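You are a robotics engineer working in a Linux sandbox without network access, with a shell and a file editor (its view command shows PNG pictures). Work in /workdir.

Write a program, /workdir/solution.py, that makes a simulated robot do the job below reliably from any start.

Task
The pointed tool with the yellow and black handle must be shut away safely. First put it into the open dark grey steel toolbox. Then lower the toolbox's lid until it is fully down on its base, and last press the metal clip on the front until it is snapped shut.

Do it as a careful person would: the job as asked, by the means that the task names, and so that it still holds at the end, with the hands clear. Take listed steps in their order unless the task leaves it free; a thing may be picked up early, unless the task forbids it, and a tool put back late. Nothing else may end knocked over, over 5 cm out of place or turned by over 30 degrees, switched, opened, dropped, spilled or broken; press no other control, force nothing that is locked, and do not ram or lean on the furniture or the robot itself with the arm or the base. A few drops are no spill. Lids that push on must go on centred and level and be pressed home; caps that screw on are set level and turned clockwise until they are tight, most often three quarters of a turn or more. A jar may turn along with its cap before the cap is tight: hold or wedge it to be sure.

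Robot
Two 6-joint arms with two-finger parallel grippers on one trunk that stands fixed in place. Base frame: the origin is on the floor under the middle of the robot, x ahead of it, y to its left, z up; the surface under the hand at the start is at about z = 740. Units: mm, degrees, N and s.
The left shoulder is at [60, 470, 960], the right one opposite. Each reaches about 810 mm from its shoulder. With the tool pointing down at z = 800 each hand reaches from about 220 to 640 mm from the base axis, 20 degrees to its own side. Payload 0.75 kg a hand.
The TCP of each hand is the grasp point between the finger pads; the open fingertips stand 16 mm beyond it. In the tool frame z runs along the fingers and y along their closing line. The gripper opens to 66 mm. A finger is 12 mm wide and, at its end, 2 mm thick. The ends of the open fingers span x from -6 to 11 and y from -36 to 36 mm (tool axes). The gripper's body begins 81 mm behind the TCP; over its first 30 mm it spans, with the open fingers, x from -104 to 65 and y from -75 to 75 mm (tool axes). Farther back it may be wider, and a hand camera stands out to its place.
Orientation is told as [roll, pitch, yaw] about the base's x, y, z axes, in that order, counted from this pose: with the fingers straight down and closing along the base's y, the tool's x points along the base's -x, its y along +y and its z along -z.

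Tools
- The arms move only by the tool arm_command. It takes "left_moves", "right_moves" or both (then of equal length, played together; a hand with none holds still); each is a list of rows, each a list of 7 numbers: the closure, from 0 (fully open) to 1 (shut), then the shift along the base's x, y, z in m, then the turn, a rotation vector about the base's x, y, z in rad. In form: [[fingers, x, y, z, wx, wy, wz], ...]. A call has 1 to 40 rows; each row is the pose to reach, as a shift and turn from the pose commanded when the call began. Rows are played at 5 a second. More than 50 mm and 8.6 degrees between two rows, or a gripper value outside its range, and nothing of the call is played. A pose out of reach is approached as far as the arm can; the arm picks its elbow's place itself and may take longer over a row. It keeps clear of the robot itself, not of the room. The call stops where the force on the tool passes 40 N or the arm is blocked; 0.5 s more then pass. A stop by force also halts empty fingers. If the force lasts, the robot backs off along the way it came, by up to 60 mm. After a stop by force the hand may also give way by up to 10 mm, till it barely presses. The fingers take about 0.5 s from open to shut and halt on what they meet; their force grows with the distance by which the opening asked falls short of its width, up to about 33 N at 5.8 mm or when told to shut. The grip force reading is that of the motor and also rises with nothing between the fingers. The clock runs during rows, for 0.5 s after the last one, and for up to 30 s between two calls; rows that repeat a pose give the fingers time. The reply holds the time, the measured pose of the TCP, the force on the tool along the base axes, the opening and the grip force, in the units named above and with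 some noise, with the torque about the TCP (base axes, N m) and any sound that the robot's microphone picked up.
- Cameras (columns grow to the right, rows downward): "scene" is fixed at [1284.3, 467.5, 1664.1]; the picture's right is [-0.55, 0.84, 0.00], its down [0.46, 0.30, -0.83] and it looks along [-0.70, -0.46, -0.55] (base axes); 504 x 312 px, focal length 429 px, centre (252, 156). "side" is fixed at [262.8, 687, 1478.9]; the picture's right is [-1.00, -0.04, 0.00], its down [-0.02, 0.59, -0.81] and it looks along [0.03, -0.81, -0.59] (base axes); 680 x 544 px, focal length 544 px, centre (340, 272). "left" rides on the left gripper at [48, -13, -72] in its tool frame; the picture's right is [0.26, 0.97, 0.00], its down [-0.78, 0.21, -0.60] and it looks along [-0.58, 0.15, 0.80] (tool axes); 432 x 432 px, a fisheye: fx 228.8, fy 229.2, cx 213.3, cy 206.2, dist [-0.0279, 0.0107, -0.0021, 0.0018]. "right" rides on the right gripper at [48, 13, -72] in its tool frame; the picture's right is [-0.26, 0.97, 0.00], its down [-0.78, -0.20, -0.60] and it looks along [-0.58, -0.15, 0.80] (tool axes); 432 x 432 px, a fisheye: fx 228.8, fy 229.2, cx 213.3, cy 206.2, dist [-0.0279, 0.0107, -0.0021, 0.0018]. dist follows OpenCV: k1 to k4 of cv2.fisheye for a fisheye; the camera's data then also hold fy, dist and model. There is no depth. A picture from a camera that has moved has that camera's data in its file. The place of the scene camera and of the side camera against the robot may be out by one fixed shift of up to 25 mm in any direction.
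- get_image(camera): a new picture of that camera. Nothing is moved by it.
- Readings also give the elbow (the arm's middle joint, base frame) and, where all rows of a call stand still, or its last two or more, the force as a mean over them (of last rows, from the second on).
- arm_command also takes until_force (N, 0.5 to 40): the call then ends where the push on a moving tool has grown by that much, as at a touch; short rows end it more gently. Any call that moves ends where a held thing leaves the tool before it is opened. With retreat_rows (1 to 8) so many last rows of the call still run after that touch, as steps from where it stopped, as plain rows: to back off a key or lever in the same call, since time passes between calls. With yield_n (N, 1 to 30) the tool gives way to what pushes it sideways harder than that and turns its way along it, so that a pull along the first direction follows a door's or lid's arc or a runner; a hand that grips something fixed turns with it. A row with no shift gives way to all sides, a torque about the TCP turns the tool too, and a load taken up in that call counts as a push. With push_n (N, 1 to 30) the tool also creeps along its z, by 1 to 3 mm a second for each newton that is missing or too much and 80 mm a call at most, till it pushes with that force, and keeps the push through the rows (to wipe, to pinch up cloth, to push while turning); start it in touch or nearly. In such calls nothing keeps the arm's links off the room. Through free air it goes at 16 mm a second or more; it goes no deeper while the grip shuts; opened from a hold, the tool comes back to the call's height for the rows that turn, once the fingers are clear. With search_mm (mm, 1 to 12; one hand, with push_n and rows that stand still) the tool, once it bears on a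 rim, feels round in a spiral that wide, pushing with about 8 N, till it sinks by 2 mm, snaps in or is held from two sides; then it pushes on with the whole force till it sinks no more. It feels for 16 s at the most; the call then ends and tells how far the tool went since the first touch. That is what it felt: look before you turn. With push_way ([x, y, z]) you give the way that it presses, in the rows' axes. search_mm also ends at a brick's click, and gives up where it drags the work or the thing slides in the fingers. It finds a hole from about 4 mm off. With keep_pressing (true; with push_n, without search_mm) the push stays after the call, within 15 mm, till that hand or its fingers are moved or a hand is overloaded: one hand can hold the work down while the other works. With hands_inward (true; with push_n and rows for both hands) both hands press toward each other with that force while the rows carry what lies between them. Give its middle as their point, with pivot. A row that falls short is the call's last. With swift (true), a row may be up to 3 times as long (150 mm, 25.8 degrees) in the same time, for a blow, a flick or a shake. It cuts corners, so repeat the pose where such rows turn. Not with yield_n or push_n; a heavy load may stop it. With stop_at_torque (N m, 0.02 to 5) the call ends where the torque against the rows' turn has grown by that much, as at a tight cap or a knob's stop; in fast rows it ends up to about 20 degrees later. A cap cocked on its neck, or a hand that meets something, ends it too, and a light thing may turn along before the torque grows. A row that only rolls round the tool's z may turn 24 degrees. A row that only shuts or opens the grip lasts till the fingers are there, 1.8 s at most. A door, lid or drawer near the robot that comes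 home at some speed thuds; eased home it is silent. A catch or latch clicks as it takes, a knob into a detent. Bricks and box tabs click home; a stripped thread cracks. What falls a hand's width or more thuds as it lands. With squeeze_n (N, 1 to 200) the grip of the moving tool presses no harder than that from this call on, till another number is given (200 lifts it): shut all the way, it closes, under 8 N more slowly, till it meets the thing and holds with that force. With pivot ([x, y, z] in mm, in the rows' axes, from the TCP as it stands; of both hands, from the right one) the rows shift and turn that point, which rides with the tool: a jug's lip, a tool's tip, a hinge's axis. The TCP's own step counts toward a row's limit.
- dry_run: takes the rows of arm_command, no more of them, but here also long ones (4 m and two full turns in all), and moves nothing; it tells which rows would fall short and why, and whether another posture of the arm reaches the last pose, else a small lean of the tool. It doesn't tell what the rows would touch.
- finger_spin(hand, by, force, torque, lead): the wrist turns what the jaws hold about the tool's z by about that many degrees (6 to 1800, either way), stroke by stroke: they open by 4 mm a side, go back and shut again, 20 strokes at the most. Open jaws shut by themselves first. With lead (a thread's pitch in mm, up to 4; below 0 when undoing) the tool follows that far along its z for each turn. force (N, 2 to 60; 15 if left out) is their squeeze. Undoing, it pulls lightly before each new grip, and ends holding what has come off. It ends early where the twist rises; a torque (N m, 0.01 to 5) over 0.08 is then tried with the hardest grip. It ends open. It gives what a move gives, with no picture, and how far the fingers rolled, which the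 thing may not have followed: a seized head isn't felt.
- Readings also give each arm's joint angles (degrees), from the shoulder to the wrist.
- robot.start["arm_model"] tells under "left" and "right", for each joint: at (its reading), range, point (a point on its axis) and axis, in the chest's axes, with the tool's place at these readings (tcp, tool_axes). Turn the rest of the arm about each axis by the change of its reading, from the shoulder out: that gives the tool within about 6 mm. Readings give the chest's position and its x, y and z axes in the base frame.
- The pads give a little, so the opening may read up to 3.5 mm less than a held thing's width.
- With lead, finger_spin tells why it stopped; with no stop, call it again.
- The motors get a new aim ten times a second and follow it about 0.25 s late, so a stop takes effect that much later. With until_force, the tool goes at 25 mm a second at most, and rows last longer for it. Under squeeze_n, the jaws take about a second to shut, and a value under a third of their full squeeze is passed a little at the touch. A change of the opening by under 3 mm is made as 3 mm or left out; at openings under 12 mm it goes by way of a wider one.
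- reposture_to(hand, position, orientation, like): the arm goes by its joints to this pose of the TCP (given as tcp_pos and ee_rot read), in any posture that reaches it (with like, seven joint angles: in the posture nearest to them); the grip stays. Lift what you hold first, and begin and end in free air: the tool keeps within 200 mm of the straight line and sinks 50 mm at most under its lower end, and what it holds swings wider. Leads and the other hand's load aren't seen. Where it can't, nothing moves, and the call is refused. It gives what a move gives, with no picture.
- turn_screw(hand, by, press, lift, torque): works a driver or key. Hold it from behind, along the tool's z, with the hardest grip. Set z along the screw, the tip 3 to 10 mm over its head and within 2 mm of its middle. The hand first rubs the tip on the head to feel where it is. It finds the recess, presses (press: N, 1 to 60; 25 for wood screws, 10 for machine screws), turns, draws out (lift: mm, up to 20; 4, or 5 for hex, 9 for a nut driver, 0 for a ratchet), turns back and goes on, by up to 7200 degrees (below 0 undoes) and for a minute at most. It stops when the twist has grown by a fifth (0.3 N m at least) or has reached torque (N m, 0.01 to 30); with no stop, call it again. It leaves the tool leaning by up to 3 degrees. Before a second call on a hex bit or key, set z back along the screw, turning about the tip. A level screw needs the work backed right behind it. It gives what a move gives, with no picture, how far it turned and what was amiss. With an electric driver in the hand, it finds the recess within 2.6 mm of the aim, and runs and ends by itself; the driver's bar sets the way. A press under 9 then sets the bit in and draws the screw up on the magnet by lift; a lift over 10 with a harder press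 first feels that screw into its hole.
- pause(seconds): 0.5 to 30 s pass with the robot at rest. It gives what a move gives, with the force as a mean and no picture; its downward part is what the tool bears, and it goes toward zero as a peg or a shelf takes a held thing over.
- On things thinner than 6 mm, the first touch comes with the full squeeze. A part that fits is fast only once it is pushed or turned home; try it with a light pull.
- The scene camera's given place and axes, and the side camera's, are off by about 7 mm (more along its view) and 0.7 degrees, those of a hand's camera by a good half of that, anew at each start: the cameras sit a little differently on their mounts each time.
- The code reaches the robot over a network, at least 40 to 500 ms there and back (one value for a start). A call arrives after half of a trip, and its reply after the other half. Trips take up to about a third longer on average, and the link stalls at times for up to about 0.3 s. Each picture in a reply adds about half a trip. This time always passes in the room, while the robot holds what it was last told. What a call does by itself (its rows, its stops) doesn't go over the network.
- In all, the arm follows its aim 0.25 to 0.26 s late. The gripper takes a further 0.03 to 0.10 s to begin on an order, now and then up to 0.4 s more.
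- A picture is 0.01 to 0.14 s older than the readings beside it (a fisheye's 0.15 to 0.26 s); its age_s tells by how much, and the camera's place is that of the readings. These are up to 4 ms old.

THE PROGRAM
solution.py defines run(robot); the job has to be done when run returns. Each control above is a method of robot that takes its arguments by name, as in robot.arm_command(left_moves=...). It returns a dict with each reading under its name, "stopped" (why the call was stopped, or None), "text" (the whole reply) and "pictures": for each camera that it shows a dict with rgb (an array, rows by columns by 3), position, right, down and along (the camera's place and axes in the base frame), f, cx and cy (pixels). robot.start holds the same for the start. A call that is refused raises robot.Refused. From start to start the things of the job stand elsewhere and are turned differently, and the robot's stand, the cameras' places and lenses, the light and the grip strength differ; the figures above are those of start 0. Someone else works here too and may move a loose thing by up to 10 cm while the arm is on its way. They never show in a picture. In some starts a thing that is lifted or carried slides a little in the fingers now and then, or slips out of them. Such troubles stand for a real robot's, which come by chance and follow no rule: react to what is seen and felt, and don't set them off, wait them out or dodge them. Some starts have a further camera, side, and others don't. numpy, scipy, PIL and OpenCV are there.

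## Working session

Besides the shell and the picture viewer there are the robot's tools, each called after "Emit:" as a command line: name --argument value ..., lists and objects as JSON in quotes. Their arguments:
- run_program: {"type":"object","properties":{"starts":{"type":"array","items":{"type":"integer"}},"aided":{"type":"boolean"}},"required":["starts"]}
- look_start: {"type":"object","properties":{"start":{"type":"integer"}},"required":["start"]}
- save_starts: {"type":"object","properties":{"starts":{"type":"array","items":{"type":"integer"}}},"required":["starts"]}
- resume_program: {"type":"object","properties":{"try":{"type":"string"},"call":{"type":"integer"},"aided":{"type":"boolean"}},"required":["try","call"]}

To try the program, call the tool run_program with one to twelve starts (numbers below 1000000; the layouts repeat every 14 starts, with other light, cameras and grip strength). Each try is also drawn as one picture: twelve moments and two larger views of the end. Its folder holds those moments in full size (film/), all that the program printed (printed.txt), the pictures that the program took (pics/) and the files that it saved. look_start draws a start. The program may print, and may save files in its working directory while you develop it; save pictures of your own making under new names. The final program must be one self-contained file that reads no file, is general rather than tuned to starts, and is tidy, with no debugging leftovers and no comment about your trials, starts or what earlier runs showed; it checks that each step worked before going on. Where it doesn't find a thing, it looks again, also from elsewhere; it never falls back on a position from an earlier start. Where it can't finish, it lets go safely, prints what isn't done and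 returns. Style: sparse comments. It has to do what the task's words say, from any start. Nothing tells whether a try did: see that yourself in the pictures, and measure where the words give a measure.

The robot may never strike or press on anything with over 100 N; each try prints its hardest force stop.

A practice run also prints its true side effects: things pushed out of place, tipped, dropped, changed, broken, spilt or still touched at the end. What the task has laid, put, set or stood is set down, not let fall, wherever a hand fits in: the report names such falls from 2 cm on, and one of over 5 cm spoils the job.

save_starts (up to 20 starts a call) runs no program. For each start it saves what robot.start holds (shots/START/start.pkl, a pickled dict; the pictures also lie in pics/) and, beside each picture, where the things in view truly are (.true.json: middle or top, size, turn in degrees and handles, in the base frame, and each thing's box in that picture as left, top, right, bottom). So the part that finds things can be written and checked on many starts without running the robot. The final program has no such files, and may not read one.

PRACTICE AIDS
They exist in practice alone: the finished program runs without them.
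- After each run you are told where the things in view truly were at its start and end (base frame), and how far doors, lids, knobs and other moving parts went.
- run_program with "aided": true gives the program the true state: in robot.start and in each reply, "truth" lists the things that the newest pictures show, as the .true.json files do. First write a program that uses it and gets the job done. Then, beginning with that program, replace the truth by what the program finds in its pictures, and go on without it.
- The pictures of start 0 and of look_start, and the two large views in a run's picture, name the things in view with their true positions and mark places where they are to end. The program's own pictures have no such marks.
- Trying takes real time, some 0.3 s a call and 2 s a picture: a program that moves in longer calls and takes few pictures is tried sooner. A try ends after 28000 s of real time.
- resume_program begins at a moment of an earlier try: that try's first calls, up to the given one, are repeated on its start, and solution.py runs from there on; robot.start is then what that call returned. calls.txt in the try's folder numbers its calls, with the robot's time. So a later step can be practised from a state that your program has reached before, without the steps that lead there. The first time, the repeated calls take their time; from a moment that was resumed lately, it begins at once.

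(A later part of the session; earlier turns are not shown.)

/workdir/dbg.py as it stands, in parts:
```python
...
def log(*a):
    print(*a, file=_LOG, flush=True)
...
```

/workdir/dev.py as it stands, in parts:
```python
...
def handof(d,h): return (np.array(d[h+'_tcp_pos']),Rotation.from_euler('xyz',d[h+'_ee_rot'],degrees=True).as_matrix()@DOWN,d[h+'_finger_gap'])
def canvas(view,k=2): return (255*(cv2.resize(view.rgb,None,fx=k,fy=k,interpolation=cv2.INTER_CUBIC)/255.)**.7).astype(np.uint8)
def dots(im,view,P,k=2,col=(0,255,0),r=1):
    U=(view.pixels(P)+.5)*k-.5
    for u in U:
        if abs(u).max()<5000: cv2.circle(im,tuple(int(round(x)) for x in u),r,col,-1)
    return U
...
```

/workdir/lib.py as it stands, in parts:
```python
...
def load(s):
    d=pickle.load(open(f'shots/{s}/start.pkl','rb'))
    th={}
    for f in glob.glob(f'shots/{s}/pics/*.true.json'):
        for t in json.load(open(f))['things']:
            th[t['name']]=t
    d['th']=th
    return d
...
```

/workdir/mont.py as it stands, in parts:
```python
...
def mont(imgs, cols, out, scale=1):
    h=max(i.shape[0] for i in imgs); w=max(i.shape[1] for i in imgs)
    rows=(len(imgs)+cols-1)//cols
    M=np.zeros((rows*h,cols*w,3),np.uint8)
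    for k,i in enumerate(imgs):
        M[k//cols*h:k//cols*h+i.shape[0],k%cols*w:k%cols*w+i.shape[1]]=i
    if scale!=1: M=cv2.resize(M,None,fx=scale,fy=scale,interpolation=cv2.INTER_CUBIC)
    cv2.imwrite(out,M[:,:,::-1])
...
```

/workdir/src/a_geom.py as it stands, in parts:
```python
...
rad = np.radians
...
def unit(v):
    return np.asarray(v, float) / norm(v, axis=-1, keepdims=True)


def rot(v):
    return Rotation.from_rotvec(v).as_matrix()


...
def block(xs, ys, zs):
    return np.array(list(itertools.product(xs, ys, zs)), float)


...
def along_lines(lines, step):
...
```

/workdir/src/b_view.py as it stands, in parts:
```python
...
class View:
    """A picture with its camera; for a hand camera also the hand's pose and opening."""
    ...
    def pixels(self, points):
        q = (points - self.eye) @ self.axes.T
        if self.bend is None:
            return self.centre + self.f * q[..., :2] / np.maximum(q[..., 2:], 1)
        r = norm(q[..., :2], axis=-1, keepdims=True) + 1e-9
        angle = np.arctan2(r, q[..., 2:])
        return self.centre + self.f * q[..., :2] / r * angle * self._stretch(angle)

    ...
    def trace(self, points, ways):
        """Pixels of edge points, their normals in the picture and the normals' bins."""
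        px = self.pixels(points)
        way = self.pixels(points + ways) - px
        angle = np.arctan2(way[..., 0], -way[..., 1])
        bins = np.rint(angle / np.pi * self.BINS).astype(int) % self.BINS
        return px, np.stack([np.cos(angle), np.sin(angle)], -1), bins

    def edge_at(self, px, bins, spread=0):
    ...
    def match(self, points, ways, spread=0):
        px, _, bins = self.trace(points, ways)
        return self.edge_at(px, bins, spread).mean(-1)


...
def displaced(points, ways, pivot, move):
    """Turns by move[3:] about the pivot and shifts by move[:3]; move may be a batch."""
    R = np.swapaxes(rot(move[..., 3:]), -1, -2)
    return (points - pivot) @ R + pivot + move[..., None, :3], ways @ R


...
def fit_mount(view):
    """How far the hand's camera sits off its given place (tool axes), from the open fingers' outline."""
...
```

View /workdir/runs/008_start0/film.png

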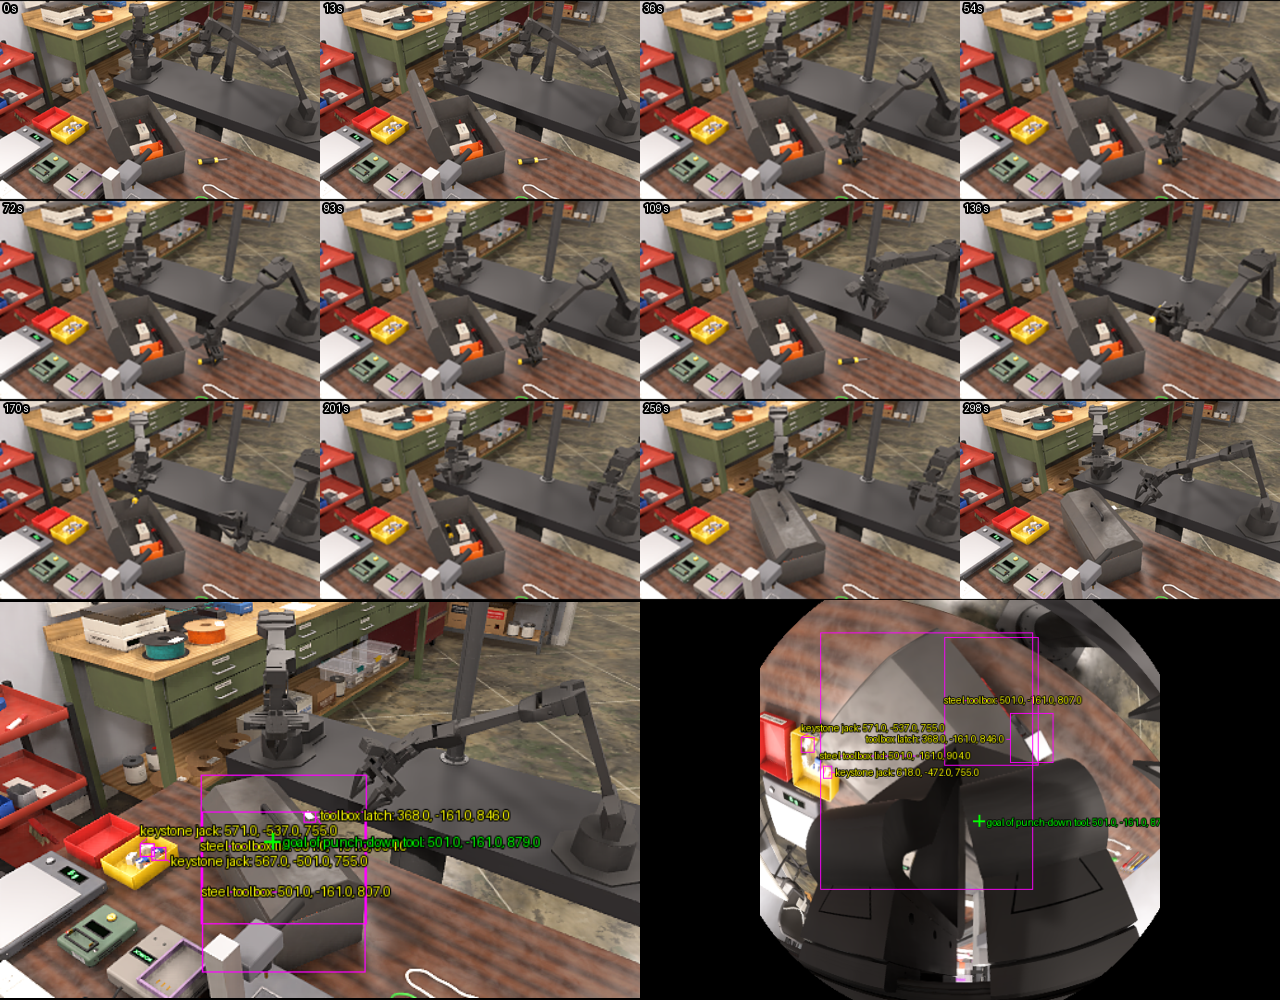

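```bash
cd /workdir && tail -42 runs/008_start0/log.txt | sed 's/np.float64//g; s/array//g' | cut -c1-190; cat lib.py | head -50; cat mont.py
```

```text
 148 r t228 p[ 326. -275. 1006.] err[-3. -1.  7.] gap66 F[1. 3. 3.] st344 q[ 66.  -2. 122. -58.  80.  34.]
 149 r t230 p[ 306. -261.  942.] err[ 1. -0. -3.] gap66 F[-0.  2.  3.] st336 q[ 74.  15. 124. -63.  88.  54.]
  BOX 150 right [ 476. -140.  741.] yaw -34.5 tilt [-0.4 -0.2  2. ] [(5, (0.44)), (8, (0.46)), (11, (0.51)), (14, (0.51))] mount [-2.1 -3.  -2. ] 0.67
 151 r t234 p[ 294. -256.  927.] err[ 3. -3. -0.] gap66 F[  7. -12.   1.] st342 q[ 77.  24. 123. -64.  94.  59.]
 152 r t236 p[ 293. -253.  927.] err[ 0. -1. -0.] gap66 F[  7. -14.   0.] st343 q[ 77.  24. 122. -64.  94.  59.]
 153 r t242 p[ 246. -216.  912.] err[-1.  2.  4.] gap66 F[  9. -11.   5.] st370 q[ 86.  29. 116. -58.  99.  62.]
 154 r t243 p[ 232. -204.  928.] err[  1.   1. -12.] gap66 F[ 3. -2. -9.] st383 q[ 88.  29. 113. -57. 103.  58.]
  BOX 155 right [ 472. -139.  737.] yaw -34.5 tilt [-0.9 -0.8  0.8] [(0, (0.48)), (4, (0.45)), (10, (0.46)), (30, (0.36)), (60, (0.39)), (105.0, (0.41))] mount [-2.1 -3.  -2. ] 0.67
== lower_lid None
 156 r t251 p[ 349. -249. 1036.] err[-4.  4.  2.] gap66 F[ 4. 17.  5.] st461 q[37.  2. 92.  1. 87.  3.]
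  BOX 157 right [ 476. -135.  742.] yaw -34.5 tilt [-2.   0.4  1.5] [(0, (0.38))] mount [-2.1 -3.  -2. ] 0.67
 158 r t253 p[ 353. -251.  977.] err[-1. -0. 13.] gap0 F[-0.  2.  7.] st418 q[ 37.   2. 104.   0.  72.  -0.]
 159 r t255 p[ 354. -253.  963.] err[ 1. -1. -1.] gap0 F[-0.  2.  7.] st418 q[ 36.   4. 104.  -0.  72.  -0.]
 160 r t256 p[ 354. -253.  952.] err[0. 0. 0.] gap0 F[-0.  3. 24.] st411 q[ 36.   4. 106.  -0.  69.  -0.]
== hold_lid None
 161 l t260 p[252. -49. 899.] err[-0.  5. -3.] gap66 F[-16.  14.  -2.] st536 q[72. 37. 67. -8. 67. 38.]
  BOX 162 left [ 486. -127.  743.] yaw -34.5 tilt [-0.6 -0.6  2.2] [(0, (0.48))] mount [  2.2  -0.3 -11.2] 0.59
 163 l t263 p[261. -59. 819.] err[-1. -6.  5.] gap10 F[-0. -2.  4.] st530 q[72. 44. 69. -9. 56. 39.]
 164 l t264 p[265. -55. 814.] err[ 0. -1. -0.] gap10 F[ 3. -2.  5.] st528 q[ 71.  45.  70. -10.  55.  40.]
   STOP 165 stopped in row 6 (left hand): the force on the tool passed its limit at 40 N (the readings are from after the stop); the commanded
 165 l t266 p[280. -66. 809.] err[-28.  -1. -59.] gap10 F[12. -9.  2.] st549 q[70. 49. 61. -8. 60. 37.]
 166 l t270 p[327. -98. 876.] err[  1.  -1. -13.] gap10 F[ 14. -11.  -3.] st529 q[ 71.  42.  70. -33.  41.  54.]
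 167 l t272 p[ 339. -106.  894.] err[ 0. -1.  2.] gap10 F[ 12. -10.  -2.] st525 q[ 71.  41.  71. -42.  37.  61.]
 168 l t273 p[ 339. -107.  894.] err[-4. -0.  0.] gap10 F[-18.  13.  -5.] st526 q[ 71.  41.  71. -41.  37.  61.]
 169 l t275 p[ 339. -108.  894.] err[-3. -1. -0.] gap10 F[-29.  18.  -3.] st529 q[ 71.  41.  70. -40.  38.  60.]
 170 l t276 p[ 340. -110.  894.] err[-2. -2.  0.] gap10 F[-28.  17.  -3.] st531 q[ 71.  42.  69. -39.  38.  59.]
 171 l t278 p[ 341. -114.  894.] err[-0. -3.  0.] gap10 F[-29.  17.  -4.] st535 q[ 71.  43.  67. -38.  38.  58.]
 172 l t279 p[ 343. -118.  894.] err[-0. -2. -0.] gap10 F[-31.  16.  -3.] st539 q[ 71.  44.  66. -38.  39.  57.]
 173 l t280 p[ 344. -122.  894.] err[-1. -2.  0.] gap10 F[-33.  16.  -3.] st543 q[ 71.  44.  64. -37.  39.  56.]
 174 l t282 p[ 346. -126.  894.] err[-0. -2. -0.] gap10 F[-29.  14.  -3.] st546 q[ 71.  45.  62. -36.  39.  55.]
 175 l t283 p[ 348. -128.  894.] err[-2. -1.  0.] gap10 F[-29.  12.  -3.] st549 q[ 71.  46.  61. -36.  40.  54.]
 176 l t285 p[ 349. -132.  894.] err[-1. -2.  0.] gap10 F[-35.  15.  -3.] st552 q[ 71.  47.  60. -35.  40.  53.]
 177 l t286 p[ 350. -134.  894.] err[-1. -1. -0.] gap10 F[-32.  13.  -3.] st554 q[ 71.  47.  59. -34.  40.  53.]
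 178 l t288 p[ 353. -138.  894.] err[-0. -1. -0.] gap10 F[-33.  13.  -4.] st558 q[ 70.  48.  57. -34.  41.  52.]
   HEARD 179 heard: click
 179 l t289 p[ 356. -141.  894.] err[ 1. -1.  1.] gap10 F[-35.  14.  -3.] st562 q[ 70.  49.  55. -33.  41.  51.]
 180 l t292 p[296. -54. 928.] err[16. 17.  0.] gap10 F[ 14. -10.  -4.] st471 q[ 75.  27.  89. -49.  37.  72.]
 181 l t294 p[296. -54. 928.] err[0. 0. 0.] gap66 F[ 2. -1.  0.] st471 q[ 75.  27.  89. -49.  37.  72.]
  BOX 182 left [ 519. -149.  747.] yaw -34.5 tilt [-0.9 -2.2 -1.4] [(0, (0.4))] mount [  2.5  -0.5 -12.1] 0.60
 183 r t298 p[ 357. -253. 1030.] err[  1.   2. -12.] gap0 F[ 0. -0. -9.] st458 q[36.  2. 93. -0. 85. -0.]
== snap_clip None
cpu 30.534574934
import pickle, json, glob, numpy as np, cv2
from scipy.spatial.transform import Rotation as Rot
from mont import mont
def load(s):
    d=pickle.load(open(f'shots/{s}/start.pkl','rb'))
    th={}
    for f in glob.glob(f'shots/{s}/pics/*.true.json'):
        for t in json.load(open(f))['things']:
            th[t['name']]=t
    d['th']=th
    return d
def loadpic(png):
    c=json.load(open(png[:-4]+'.json'))
    c={k:(np.array(v) if isinstance(v,list) else v) for k,v in c.items()}
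    c['rgb']=cv2.imread(png)[:,:,::-1].copy()
    return c
def project(c,P):
    R=np.array([c['right'],c['down'],c['along']])
    q=(np.asarray(P,float)-c['position'])@R.T
    if c.get('model')=='fisheye':
        r=np.hypot(q[...,0],q[...,1])+1e-9; t=np.arctan2(r,q[...,2]); k=c['dist']
        td=t*(1+k[0]*t**2+k[1]*t**4+k[2]*t**6+k[3]*t**8)
        return np.stack([c['cx']+c['f']*td*q[...,0]/r,c['cy']+c['fy']*td*q[...,1]/r],-1)
    return np.stack([c['cx']+c['f']*q[...,0]/q[...,2],c['cy']+c['f']*q[...,1]/q[...,2]],-1)
def rays(c,uv):
    uv=np.asarray(uv,float)
    R=np.array([c['right'],c['down'],c['along']])
    x=(uv[...,0]-c['cx'])/c['f']; y=(uv[...,1]-c['cy'])/c.get('fy',c['f'])
    if c.get('model')=='fisheye':
        td=np.hypot(x,y)+1e-9; t=td.copy(); k=c['dist']
        for _ in range(8): t=td/(1+k[0]*t**2+k[1]*t**4+k[2]*t**6+k[3]*t**8)
        q=np.stack([np.sin(t)*x/td,np.sin(t)*y/td,np.cos(t)],-1)
    else:
        q=np.stack([x,y,np.ones_like(x)],-1); q/=np.linalg.norm(q,axis=-1,keepdims=True)
    return q@R
def onplane(c,uv,z):
    r=rays(c,uv); return c['position']+r*((z-c['position'][2])/r[...,2])[...,None]
def boxframe(th):
    t=th['steel toolbox']; y=np.radians(t['yaw']+180)
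    a=np.array([np.cos(y),np.sin(y),0]); b=np.array([np.sin(y),-np.cos(y),0])
    return np.array([t['centre'][0],t['centre'][1],0.]),np.array([a,b,[0,0,1]])
import pickle, sys, numpy as np, cv2
def mont(imgs, cols, out, scale=1):
    h=max(i.shape[0] for i in imgs); w=max(i.shape[1] for i in imgs)
    rows=(len(imgs)+cols-1)//cols
    M=np.zeros((rows*h,cols*w,3),np.uint8)
    for k,i in enumerate(imgs):
        M[k//cols*h:k//cols*h+i.shape[0],k%cols*w:k%cols*w+i.shape[1]]=i
    if scale!=1: M=cv2.resize(M,None,fx=scale,fy=scale,interpolation=cv2.INTER_CUBIC)
    cv2.imwrite(out,M[:,:,::-1])
if __name__=='__main__':
    cam=sys.argv[1]; cols=int(sys.argv[2]); out=sys.argv[3]
    ims=[]
    for s in sys.argv[4:]:
        d=pickle.load(open(f'shots/{s}/start.pkl','rb'))
        if cam in d['pictures']:
            im=d['pictures'][cam]['rgb'].copy(); cv2.putText(im,s,(5,20),0,0.7,(0,255,0),2); ims.append(im)
    mont(ims,cols,out)
```

```bash
cd /workdir && cat > t12.py <<'E'
from dev import *
ims=[]
for s,h in ((0,'left'),(3,'right'),(5,'left'),(7,'right'),(9,'left'),(12,'right')):
    d=load(s); v=View(d['pictures'][h],handof(d,h)); ims.append(canvas(v,2)[260:])
mont(ims,2,'v/a.png',.9)
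E
python3 t12.py
```

```text
(no output)
```

View /workdir/v/a.png

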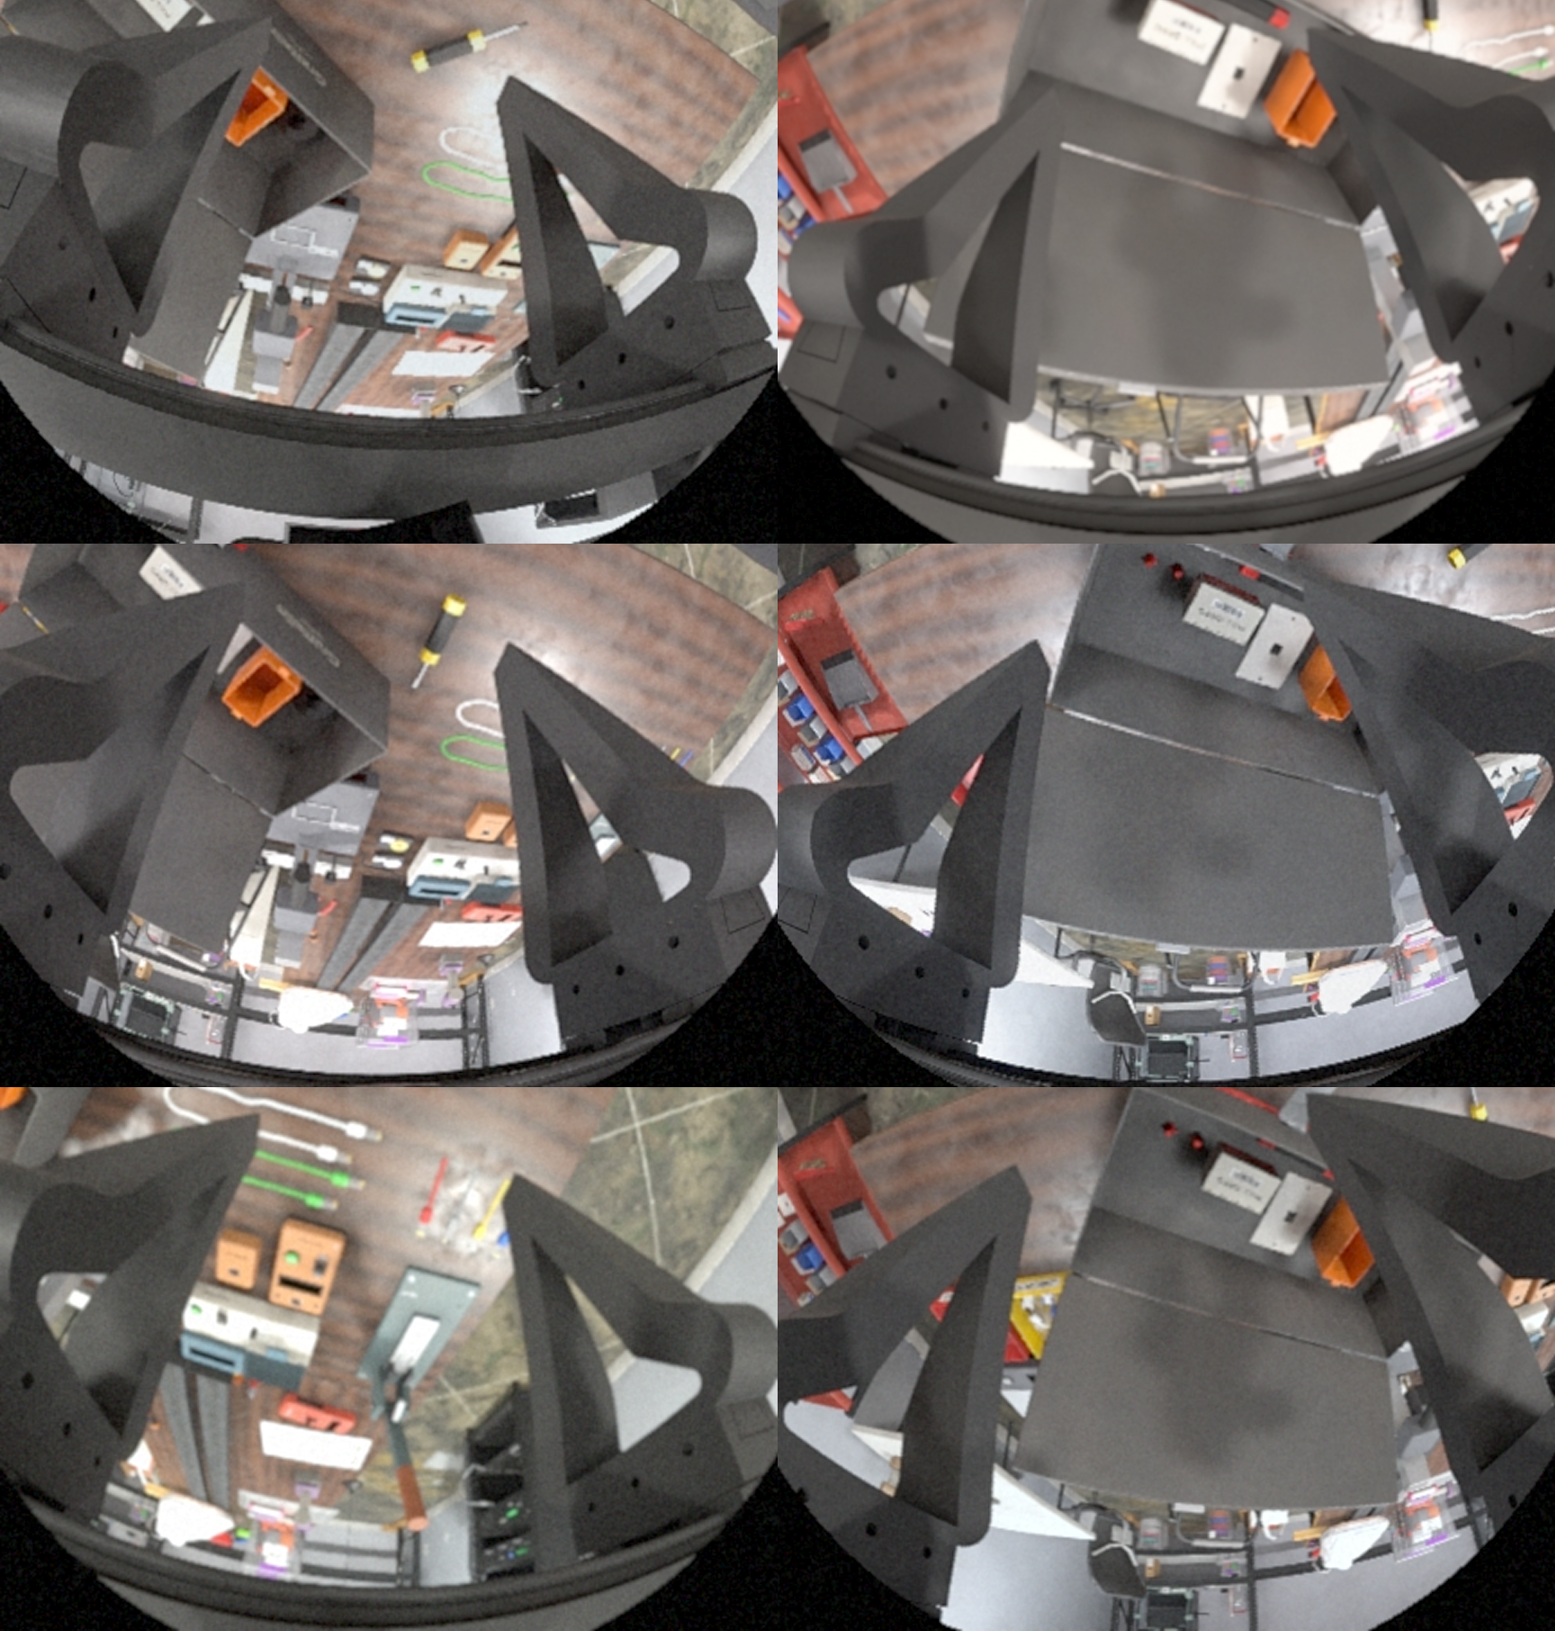

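```bash
cd /workdir && cat > t13.py <<'E'
from dev import *
# rough labels in the montage: near finger, far finger; features A B h1 h2 h3
N=None
L={(0,'left',0,0):([(527,133),(553,371),(669,322),(623,358),(581,385)],[(228,75),(138,322),(63,244),(93,294),(116,331)]),
(3,'right',777.6,0):([(1038,148),(1008,402),(891,372),(943,404),(986,426)],[N,(1452,340),(1550,280),(1509,327),(1478,361)]),
(5,'left',0,543.6):([(526,710),(552,963),(674,941),(620,970),(577,989)],[(209,650),(108,915),(5,872),(48,911),(78,940)]),
(7,'right',777.6,543.6):([(1021,709),(990,968),(864,942),(919,972),(965,993)],[(1338,640),(1452,912),N,(1513,909),(1480,939)]),
(9,'left',0,1087.2):([(535,1243),(568,1483),(689,1449),(636,1483),(594,1507)],[N,N,(27,1381),(67,1429),(97,1462)]),
(12,'right',777.6,1087.2):([(997,1237),(958,1520),N,(872,1529),(926,1552)],[(1350,1158),N,N,N,N])}
obs=[];views=[]
for k,((s,h,ox,oy),fs) in enumerate(L.items()):
    d=load(s); v=View(d['pictures'][h],handof(d,h)); views.append(v); print(s,h,(v.eye-v.hand[0])@v.hand[1],v.hand[2],fit_mount(v))
    for side,f in zip((1,-1) if h=='left' else (-1,1),fs):
        for j,u in enumerate(f):
            if u: obs.append((k,side,j,np.array([(u[0]-ox+.5)/1.8-.5,(u[1]-oy+.5)/1.8+130-.5])))
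def res(x):
    P=x[:15].reshape(5,3); M=x[15:].reshape(-1,6); out=[(M/np.r_[4,4,5,rad([.4]*3)]).ravel()]
    for k,side,j,u in obs:
        v=views[k]; p,R,g=v.hand; w=(P[j]+[0,g/2,0])*[1,side,1]@R.T+p-R@M[k,:3]
        w=(w-v.eye)@rot(M[k,3:]).T+v.eye
        out.append((v.pixels(w)-u)/1.)
    return np.concatenate(out)
x0=np.r_[8,3,0,15,3,-45,15,25,-50,15,15,-55,15,8,-58,np.zeros(36)]
r=least_squares(res,x0,loss='soft_l1'); print(r.x[:15].reshape(5,3)); print(r.x[15:].reshape(-1,6)*[1,1,1,57,57,57]); print(r.fun[36:].reshape(-1,2).T)
E
python3 t13.py
```

```text
0 left [ 47.5 -13.2 -72. ] 66.1 (array([ 0.1,  1.8, -6.1]), np.float64(0.5357698870052263))
3 right [ 48.2  13.2 -72.6] 66.0 (array([-1. , -3.4,  7. ]), np.float64(0.507213899350146))
5 left [ 48.1 -13.9 -71.8] 66.0 (array([ 3.8,  2.6, -0.4]), np.float64(0.5389391247155022))
7 right [ 48.3  13.3 -72.5] 66.0 (array([ 2.1, -3. ,  0.5]), np.float64(0.6060144893766878))
9 left [ 47.8 -11.8 -72. ] 66.1 (array([ 2. , -1.6, -3.2]), np.float64(0.5328770459558166))
12 right [ 48.   13.  -72.5] 65.9 (array([-6.4, -2.6,  5.6]), np.float64(0.4944255727447486))
[[  4.2  -0.5  -7.8]
 [-13.2   4.1 -56.2]
 [ 13.4   4.9 -62.5]
 [  2.7   4.6 -62.5]
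 [ -7.8   4.3 -62.7]]
[[ 1.2  0.5 -9.6 -0.  -0.   0.3]
 [ 1.1 -6.4 -1.7  0.2  0.1 -0.2]
 [ 2.1  3.9  1.5 -0.1  0.1  0.4]
 [-0.4 -3.7  2.8  0.1 -0.2  0.2]
 [-0.2 -1.1 -2.2 -0.2 -0.   0. ]
 [-7.9 -3.8  7.7  0.   0.   0. ]]
[[-1.7  2.4 -0.4 -0.8  0.7  6.1  0.  -0.1 -0.3 -0.3 -0.3  0.9 -0.2  0.  -0.5 -0.1 -0.1  0.2  0.2 -1.2  0.1 -0.1  0.3  0.2  0.1 -1.4  0.   0.2  1.2 -0.5  0.5 -0.4  0.2 -0.2  1.8 -0.2  0.  -0.7 -0.7
  -0.4  0.2  0.6 -0.1  0.4  0.2 -0.2 -0.8  0.2 -0.1  0.4  0.2]
 [ 1.5 -2.8  0.5  0.  -0.  -0.9 -4.4 -0.3  1.1  1.3  1.2 -0.2  0.3 -0.4 -0.2 -0.4 -0.2  0.3  0.1  1.1  1.   0.  -0.5  0.1 -1.5 -0.4 -0.3  0.7  0.  -0.  -0.   0.3 -0.  -0.  -0.   0.3 -0.3 -0.3 -2.1
   1.2  0.5 -0.1  0.1 -0.1  0.  -0.1 -0.1  2.  -0.8 -0.4  0.2]]
```

```bash
cd /workdir && cat > t14.py <<'E'
from dev import *
from scipy.ndimage import map_coordinates
LINES=np.array([[(6.4, 0.4, 16), (-0.6, 0.4, 16)], [(-0.6, 0.4, 16), (-21.1, 5.3, -45.8)],[(6.4, 7.4, 16), (18.3, 20.8, -31.3)],[(2.8,0,-9),(-13.2,4.1,-56.2)]],float)
HOLES=np.array([(13.4,4.6,-62.5),(2.8,4.6,-62.5),(-7.8,4.6,-62.5)])
def dotmap(v):
    g=np.log(v.rgb.astype(np.float32).mean(2)+10)
    closed=cv2.morphologyEx(cv2.GaussianBlur(g,(0,0),1.2),cv2.MORPH_CLOSE,cv2.getStructuringElement(cv2.MORPH_ELLIPSE,(13,13)))
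    d=cv2.GaussianBlur(closed-g,(0,0),1.5).clip(0)
    return d/(d+0.25)
def model(v,lines,holes):
    p,R,gap=v.hand; o=[0,gap/2,0]
    P,W=along_lines(np.vstack([lines+o,(lines+o)*[1,-1,1]]),3)
    H=np.vstack([holes+o,(holes+o)*[1,-1,1]])
    return P@R.T+p,.3*W@R.T,H@R.T+p
def score(v,mod,moves,spread,D):
    P,W,H=mod
    px=v.pixels(displaced(H,H,v.eye,moves)[0])
    return v.match(*displaced(P,W,v.eye,moves),spread),map_coordinates(D,[px[...,1],px[...,0]],order=1).mean(-1)
sigma=np.r_[5,5,5,rad([.3]*3)]
def fit(v,lines=LINES,holes=HOLES,seed=0):
    mod=model(v,lines,holes); D=dotmap(v); rng=np.random.default_rng(seed); moves=np.zeros((1,6))
    for spread,width,n,keep in ((4,1,4000,100),(2,.2,2000,50),(1,.08,1000,20),(0,.04,500,1)):
        moves=moves[np.arange(n)%len(moves)]+rng.normal(size=(n,6))*sigma*width
        Ds=cv2.GaussianBlur(cv2.dilate(D,np.ones((2*spread+1,)*2,np.uint8)),(0,0),.7*spread+.1)
        e,h=score(v,mod,moves,spread,Ds); s=e+.7*h-.003*((moves/sigma)**2).sum(1); o=np.argsort(-s)[:keep]; moves=moves[o]
    return moves[0],e[o[0]],h[o[0]]
if __name__=='__main__':
    np.set_printoptions(precision=1); out={}
    for s in range(20):
        d=load(s)
        for h in ('left','right'):
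            v=View(d['pictures'][h],handof(d,h)); t=time.time(); m,e,hh=fit(v); t=time.time()-t; m2=fit(v,seed=1)[0]; out[s,h]=m
            print(s,h,-m[:3]@v.hand[1],f'{e:.2f} {hh:.2f}',(m2-m)[:3],'old',fit_mount(v)[0],f'{t:.1f}')
    pickle.dump(out,open('v/mounts.pkl','wb'))
E
python3 t14.py
```

```text
0 left [ 1.2  0.2 -9.7] 0.53 0.65 [ 0.1 -0.3 -0.1] old [ 0.1  1.8 -6.1] 0.3
0 right [-3.1 -3.4 -1.5] 0.52 0.54 [0.1 0.2 0.2] old [-2.2 -2.6 -2.5] 0.3
1 left [-5.   3.6  6.2] 0.49 0.62 [ 0.  -0.4 -0.2] old [-3.7  2.1  3.3] 0.3
1 right [-1.9 -5.7  4.9] 0.48 0.58 [ 0.1 -0.2  0.2] old [-0.6 -5.3  3.2] 0.3
2 left [-1.2  3.6  2.8] 0.43 0.53 [-0. -0. -0.] old [-0.   2.7  1.1] 0.3
2 right [ 0.  -1.1 -1.8] 0.39 0.56 [-0.3 -0.1  0.1] old [ 1.6  0.  -3.3] 0.3
3 left [-1.3  2.6  1.6] 0.52 0.61 [-0.1  0.3 -0. ] old [-0.   1.5 -0.2] 0.3
3 right [ 1.6 -5.9 -2.2] 0.42 0.55 [0.1 0.2 0.3] old [-1.  -3.4  7. ] 0.3
4 left [-2.8  0.3 -0. ] 0.48 0.58 [0.1 0.2 0.1] old [-1.7 -0.8 -1.5] 0.3
4 right [-1.2 -5.4 -2.2] 0.41 0.64 [-0.2 -0.4 -0. ] old [ 0.  -3.8 -3.6] 0.3
5 left [2.3 3.6 0.9] 0.45 0.68 [-0.2 -0.3  0.1] old [ 3.8  2.6 -0.4] 0.3
5 right [ 3.5  1.2 -3.3] 0.39 0.62 [-0.2 -0.4 -0.2] old [ 5.6  2.7 -4.5] 0.3
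6 left [-2.9  0.4  2.7] 0.49 0.61 [0.2 0.  0.1] old [-1.1 -0.3  0.9] 0.3
6 right [ 1.1 -2.4 -0.9] 0.51 0.58 [-0.3 -0.3 -0.1] old [ 2.3 -0.6 -2.3] 0.3
7 left [-1.4 -0.5  1. ] 0.46 0.63 [-0.1  0.3  0.2] old [-0.1 -1.7 -0.4] 0.3
7 right [ 0.4 -3.8  2.8] 0.49 0.59 [0.1 0.1 0.1] old [ 2.1 -3.   0.5] 0.3
8 left [ 5.   1.8 -6.4] 0.43 0.59 [0.1 0.  0.1] old [ 4.1  2.6 -1.4] 0.3
8 right [ 1.3 -0.8  0. ] 0.36 0.62 [0.2 0.3 0. ] old [ 3.3  0.5 -1.3] 0.3
9 left [ 0.6 -0.5 -2.6] 0.45 0.62 [-0.4  0.3 -0.4] old [ 2.  -1.6 -3.2] 0.3
9 right [-7.2 -1.   6.5] 0.39 0.25 [ 0.2 -0.2  0.1] old [-5.9  0.4  2.6] 0.3
10 left [ 2.  -1.3 -1.9] 0.46 0.65 [ 0.   0.2 -0. ] old [ 0.8 -0.3  2.4] 0.3
10 right [-1.8 -0.1  3.6] 0.42 0.70 [0.2 0.1 0.2] old [-0.2  1.1  1.7] 0.3
11 left [ 5.5 -2.7 -3.4] 0.40 0.60 [-0.1  0.2 -0.2] old [ 7.6 -3.7 -4.3] 0.3
11 right [-4.3 -5.2  2. ] 0.50 0.59 [-0.3 -0.3  0.2] old [-3.1 -4.5  0.1] 0.3
12 left [-3.7  2.8  0.5] 0.44 0.59 [ 0.4 -0.3  0.2] old [-2.5  2.1 -1.6] 0.3
12 right [-7.1 -3.6  7.3] 0.45 0.52 [-0.1 -0.6  0.1] old [-6.4 -2.6  5.6] 0.3
13 left [ 1.   1.5 -0.6] 0.55 0.64 [ 0.1 -0.1  0. ] old [ 2.6  0.5 -1.7] 0.3
13 right [-5.   0.7  3.7] 0.39 0.68 [ 0.1  0.1 -0.2] old [-3.9  2.2  1.4] 0.3
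14 left [ 0.3 -0.5  0.5] 0.53 0.65 [ 0.1 -0.1  0.1] old [ 1.8 -1.3 -1.2] 0.3
14 right [-3.  -1.8  4.7] 0.44 0.59 [ 0.1 -0.2  0.2] old [-1.9 -0.7  3. ] 0.3
15 left [ 1.  -1.  -5.5] 0.53 0.63 [-0.3  0.4 -0.1] old [ 1.6 -2.2 -6.2] 0.3
15 right [-1.6  0.2 -0.6] 0.45 0.66 [-0.1 -0.5  0.1] old [-0.3  2.  -1.4] 0.3
16 left [-2.6 -1.7  6.6] 0.36 0.61 [-0.   0.  -0.3] old [-1.3 -3.3  4.7] 0.3
16 right [ 3.4 -0.2 -7.2] 0.46 0.55 [-0.  -0.3  0.3] old [0.3 2.9 2.8] 0.3
17 left [-1.2 -1.2 -2.1] 0.47 0.64 [ 0.1 -0.6 -0.1] old [ 0.5 -2.2 -3.6] 0.3
17 right [1.2 4.3 1.7] 0.36 0.63 [ 0.5  0.6 -0.2] old [ 3.4  5.7 -0.3] 0.3
18 left [-4.   3.1 -2.6] 0.49 0.64 [ 0.1 -0.3 -0.1] old [-3.   1.7 -4. ] 0.3
18 right [ 0.3  1.5 -1.5] 0.45 0.62 [-0.2  0.1 -0.1] old [ 1.3  2.7 -2.7] 0.3
19 left [-0.2 -2.7 -4.4] 0.52 0.63 [ 0.1 -0.3 -0. ] old [-1.1 -1.9 -1.1] 0.3
19 right [-5.2  2.9  2.1] 0.42 0.69 [ 0.   0.2 -0. ] old [-3.6  4.1 -0.6] 0.3
```

```bash
cd /workdir && cat > t15.py <<'E'
from t14 import *
from scipy.optimize import minimize
M=pickle.load(open('v/mounts.pkl','rb')); V={}
for s,h in M:
    d=load(s); V[s,h]=View(d['pictures'][h],handof(d,h))
D={k:dotmap(v) for k,v in V.items()}
lines,holes=LINES.copy(),HOLES.copy()
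def meas():
    # edge offsets and hole pixels -> observations for a bundle adjustment
    obs={}
    for k,v in V.items():
        p,R,gap=v.hand; o=np.array([0,gap/2,0]); O=[]
        for side in (1,-1):
            for j,(a,b) in enumerate(lines):
                t=np.linspace(.1,.9,4 if j==0 else 12)
                P=((a+(b-a)*t[:,None]+o)*[1,side,1])@R.T+p; W=np.tile(.3*unit(b-a)*[1,side,1]@R.T,(len(t),1))
                px,n,bins=v.trace(*displaced(P,W,v.eye,M[k])); st=np.arange(-3,3.1,.25)
                f=v.edge_at(px[:,None]+n[:,None]*st[:,None],bins[:,None]); w=f**6; off=w@st/(w.sum(1)+1e-9); tr=f.max(1)**2*(f.max(1)>.45)
                O.append(('l',side,j,t,px+n*off[:,None],n,tr))
            H=((holes+o)*[1,side,1])@R.T+p; px=v.pixels(displaced(H,H,v.eye,M[k])[0]); g=block(np.arange(-3,3.1,.5),np.arange(-3,3.1,.5),(0,))[:,:2]
            q=px[:,None]+g; f=map_coordinates(D[k],[q[...,1],q[...,0]],order=1); w=f**8
            O.append(('h',side,0,0,(w[...,None]*q).sum(1)/(w.sum(1)[:,None]+1e-12),0,1.*(f.max(1)>.45)))
        obs[k]=O
    return obs
keys=list(M)
for it in range(3):
    obs=meas()
    def res(x):
        L=x[:24].reshape(4,2,3); Hh=x[24:33].reshape(3,3); mm=x[33:].reshape(-1,6)
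        out=[((L-LINES)/np.array([[[1,.2,.1]]*2]+[[[2,2,2]]*2]*3)).ravel(),((Hh-HOLES)/3).ravel(),(mm/np.r_[4,4,4,rad([.35]*3)]).ravel()]
        for k,m in zip(keys,mm):
            v=V[k]; p,R,gap=v.hand; o=np.array([0,gap/2,0]); Rm=rot(m[3:])
            for kind,side,j,t,u,n,tr in obs[k]:
                P=L[j,0]+(L[j,1]-L[j,0])*t[:,None] if kind=='l' else Hh
                P=((P+o)*[1,side,1])@R.T+p; e=v.pixels((P-v.eye)@Rm.T+v.eye+m[:3])-u
                out.append((e*n).sum(1)*tr if kind=='l' else (e*tr[:,None]*1.5).ravel())
        return np.concatenate(out)
    x0=np.r_[lines.ravel(),holes.ravel(),np.ravel([M[k] for k in keys])]
    from scipy.sparse import lil_matrix
    r0=res(x0); S=lil_matrix((len(r0),len(x0)),dtype=int); S[:,:33]=1; n0=33+6*len(keys); per=(len(r0)-n0)//len(keys)
    for i in range(len(keys)): S[33+6*i:39+6*i,33+6*i:39+6*i]=1; S[n0+per*i:n0+per*(i+1),33+6*i:39+6*i]=1
    r=least_squares(res,x0,jac_sparsity=S,loss='soft_l1',x_scale='jac',max_nfev=15)
    lines,holes=r.x[:24].reshape(4,2,3),r.x[24:33].reshape(3,3)
    for k,m in zip(keys,r.x[33:].reshape(-1,6)): M[k]=m
    ms=np.array([-M[k][:3]@V[k].hand[1] for k in keys])
    print(r.cost,lines.round(1).tolist(),holes.round(1).tolist(),ms[::2].mean(0),ms[1::2].mean(0),ms.std(0),np.degrees(np.array([M[k][3:] for k in keys]).std(0)))
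ims=[]
for k in keys[:6]:
    v=V[k]; im=canvas(v,2); P,W,H=model(v,lines,holes); dots(im,v,displaced(P,W,v.eye,M[k])[0]); dots(im,v,displaced(H,H,v.eye,M[k])[0],col=(255,0,0),r=2); ims.append(im[260:])
mont(ims,2,'v/a.png',.9)
E
time python3 t15.py
```

```text
203.06635413538208 [[[6.5, 0.3, 16.0], [-0.5, 0.3, 16.0]], [[-1.4, 0.9, 16.2], [-22.1, 6.0, -45.6]], [[8.5, 3.0, 15.7], [18.3, 22.5, -30.9]], [[1.5, 1.8, -8.3], [-15.0, 6.2, -55.5]]] [[13.1, 7.1, -62.4], [1.5, 7.1, -62.2], [-10.0, 6.9, -62.2]] [ 1.1 -0.3 -0.9] [-0.1 -0.5  0.9] [3.2 2.7 4. ] [0.2 0.2 0.2]
160.00451111656673 [[[6.4, 0.3, 16.0], [-0.6, 0.2, 16.0]], [[-0.8, 0.5, 16.1], [-21.6, 5.6, -45.6]], [[8.7, 2.9, 15.5], [18.2, 22.5, -30.8]], [[0.6, 2.4, -8.3], [-15.9, 6.8, -55.4]]] [[12.8, 7.9, -62.5], [0.9, 7.8, -62.2], [-10.8, 7.6, -62.3]] [ 1.3 -0.5 -1.1] [ 0.  -0.3  0.7] [3.2 2.8 4.1] [0.2 0.2 0.2]
160.31084089591957 [[[6.4, 0.3, 16.0], [-0.6, 0.2, 16.0]], [[-0.7, 0.3, 16.0], [-21.6, 5.6, -45.6]], [[8.6, 3.0, 15.5], [18.1, 22.5, -30.8]], [[0.3, 2.6, -8.3], [-16.1, 7.0, -55.4]]] [[12.7, 8.0, -62.5], [0.7, 7.9, -62.2], [-11.1, 7.7, -62.3]] [ 1.3 -0.6 -1.2] [ 0.  -0.2  0.6] [3.3 2.8 4.1] [0.2 0.2 0.2]
real	0m23.356s
user	0m22.547s
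sys	0m0.976s
```

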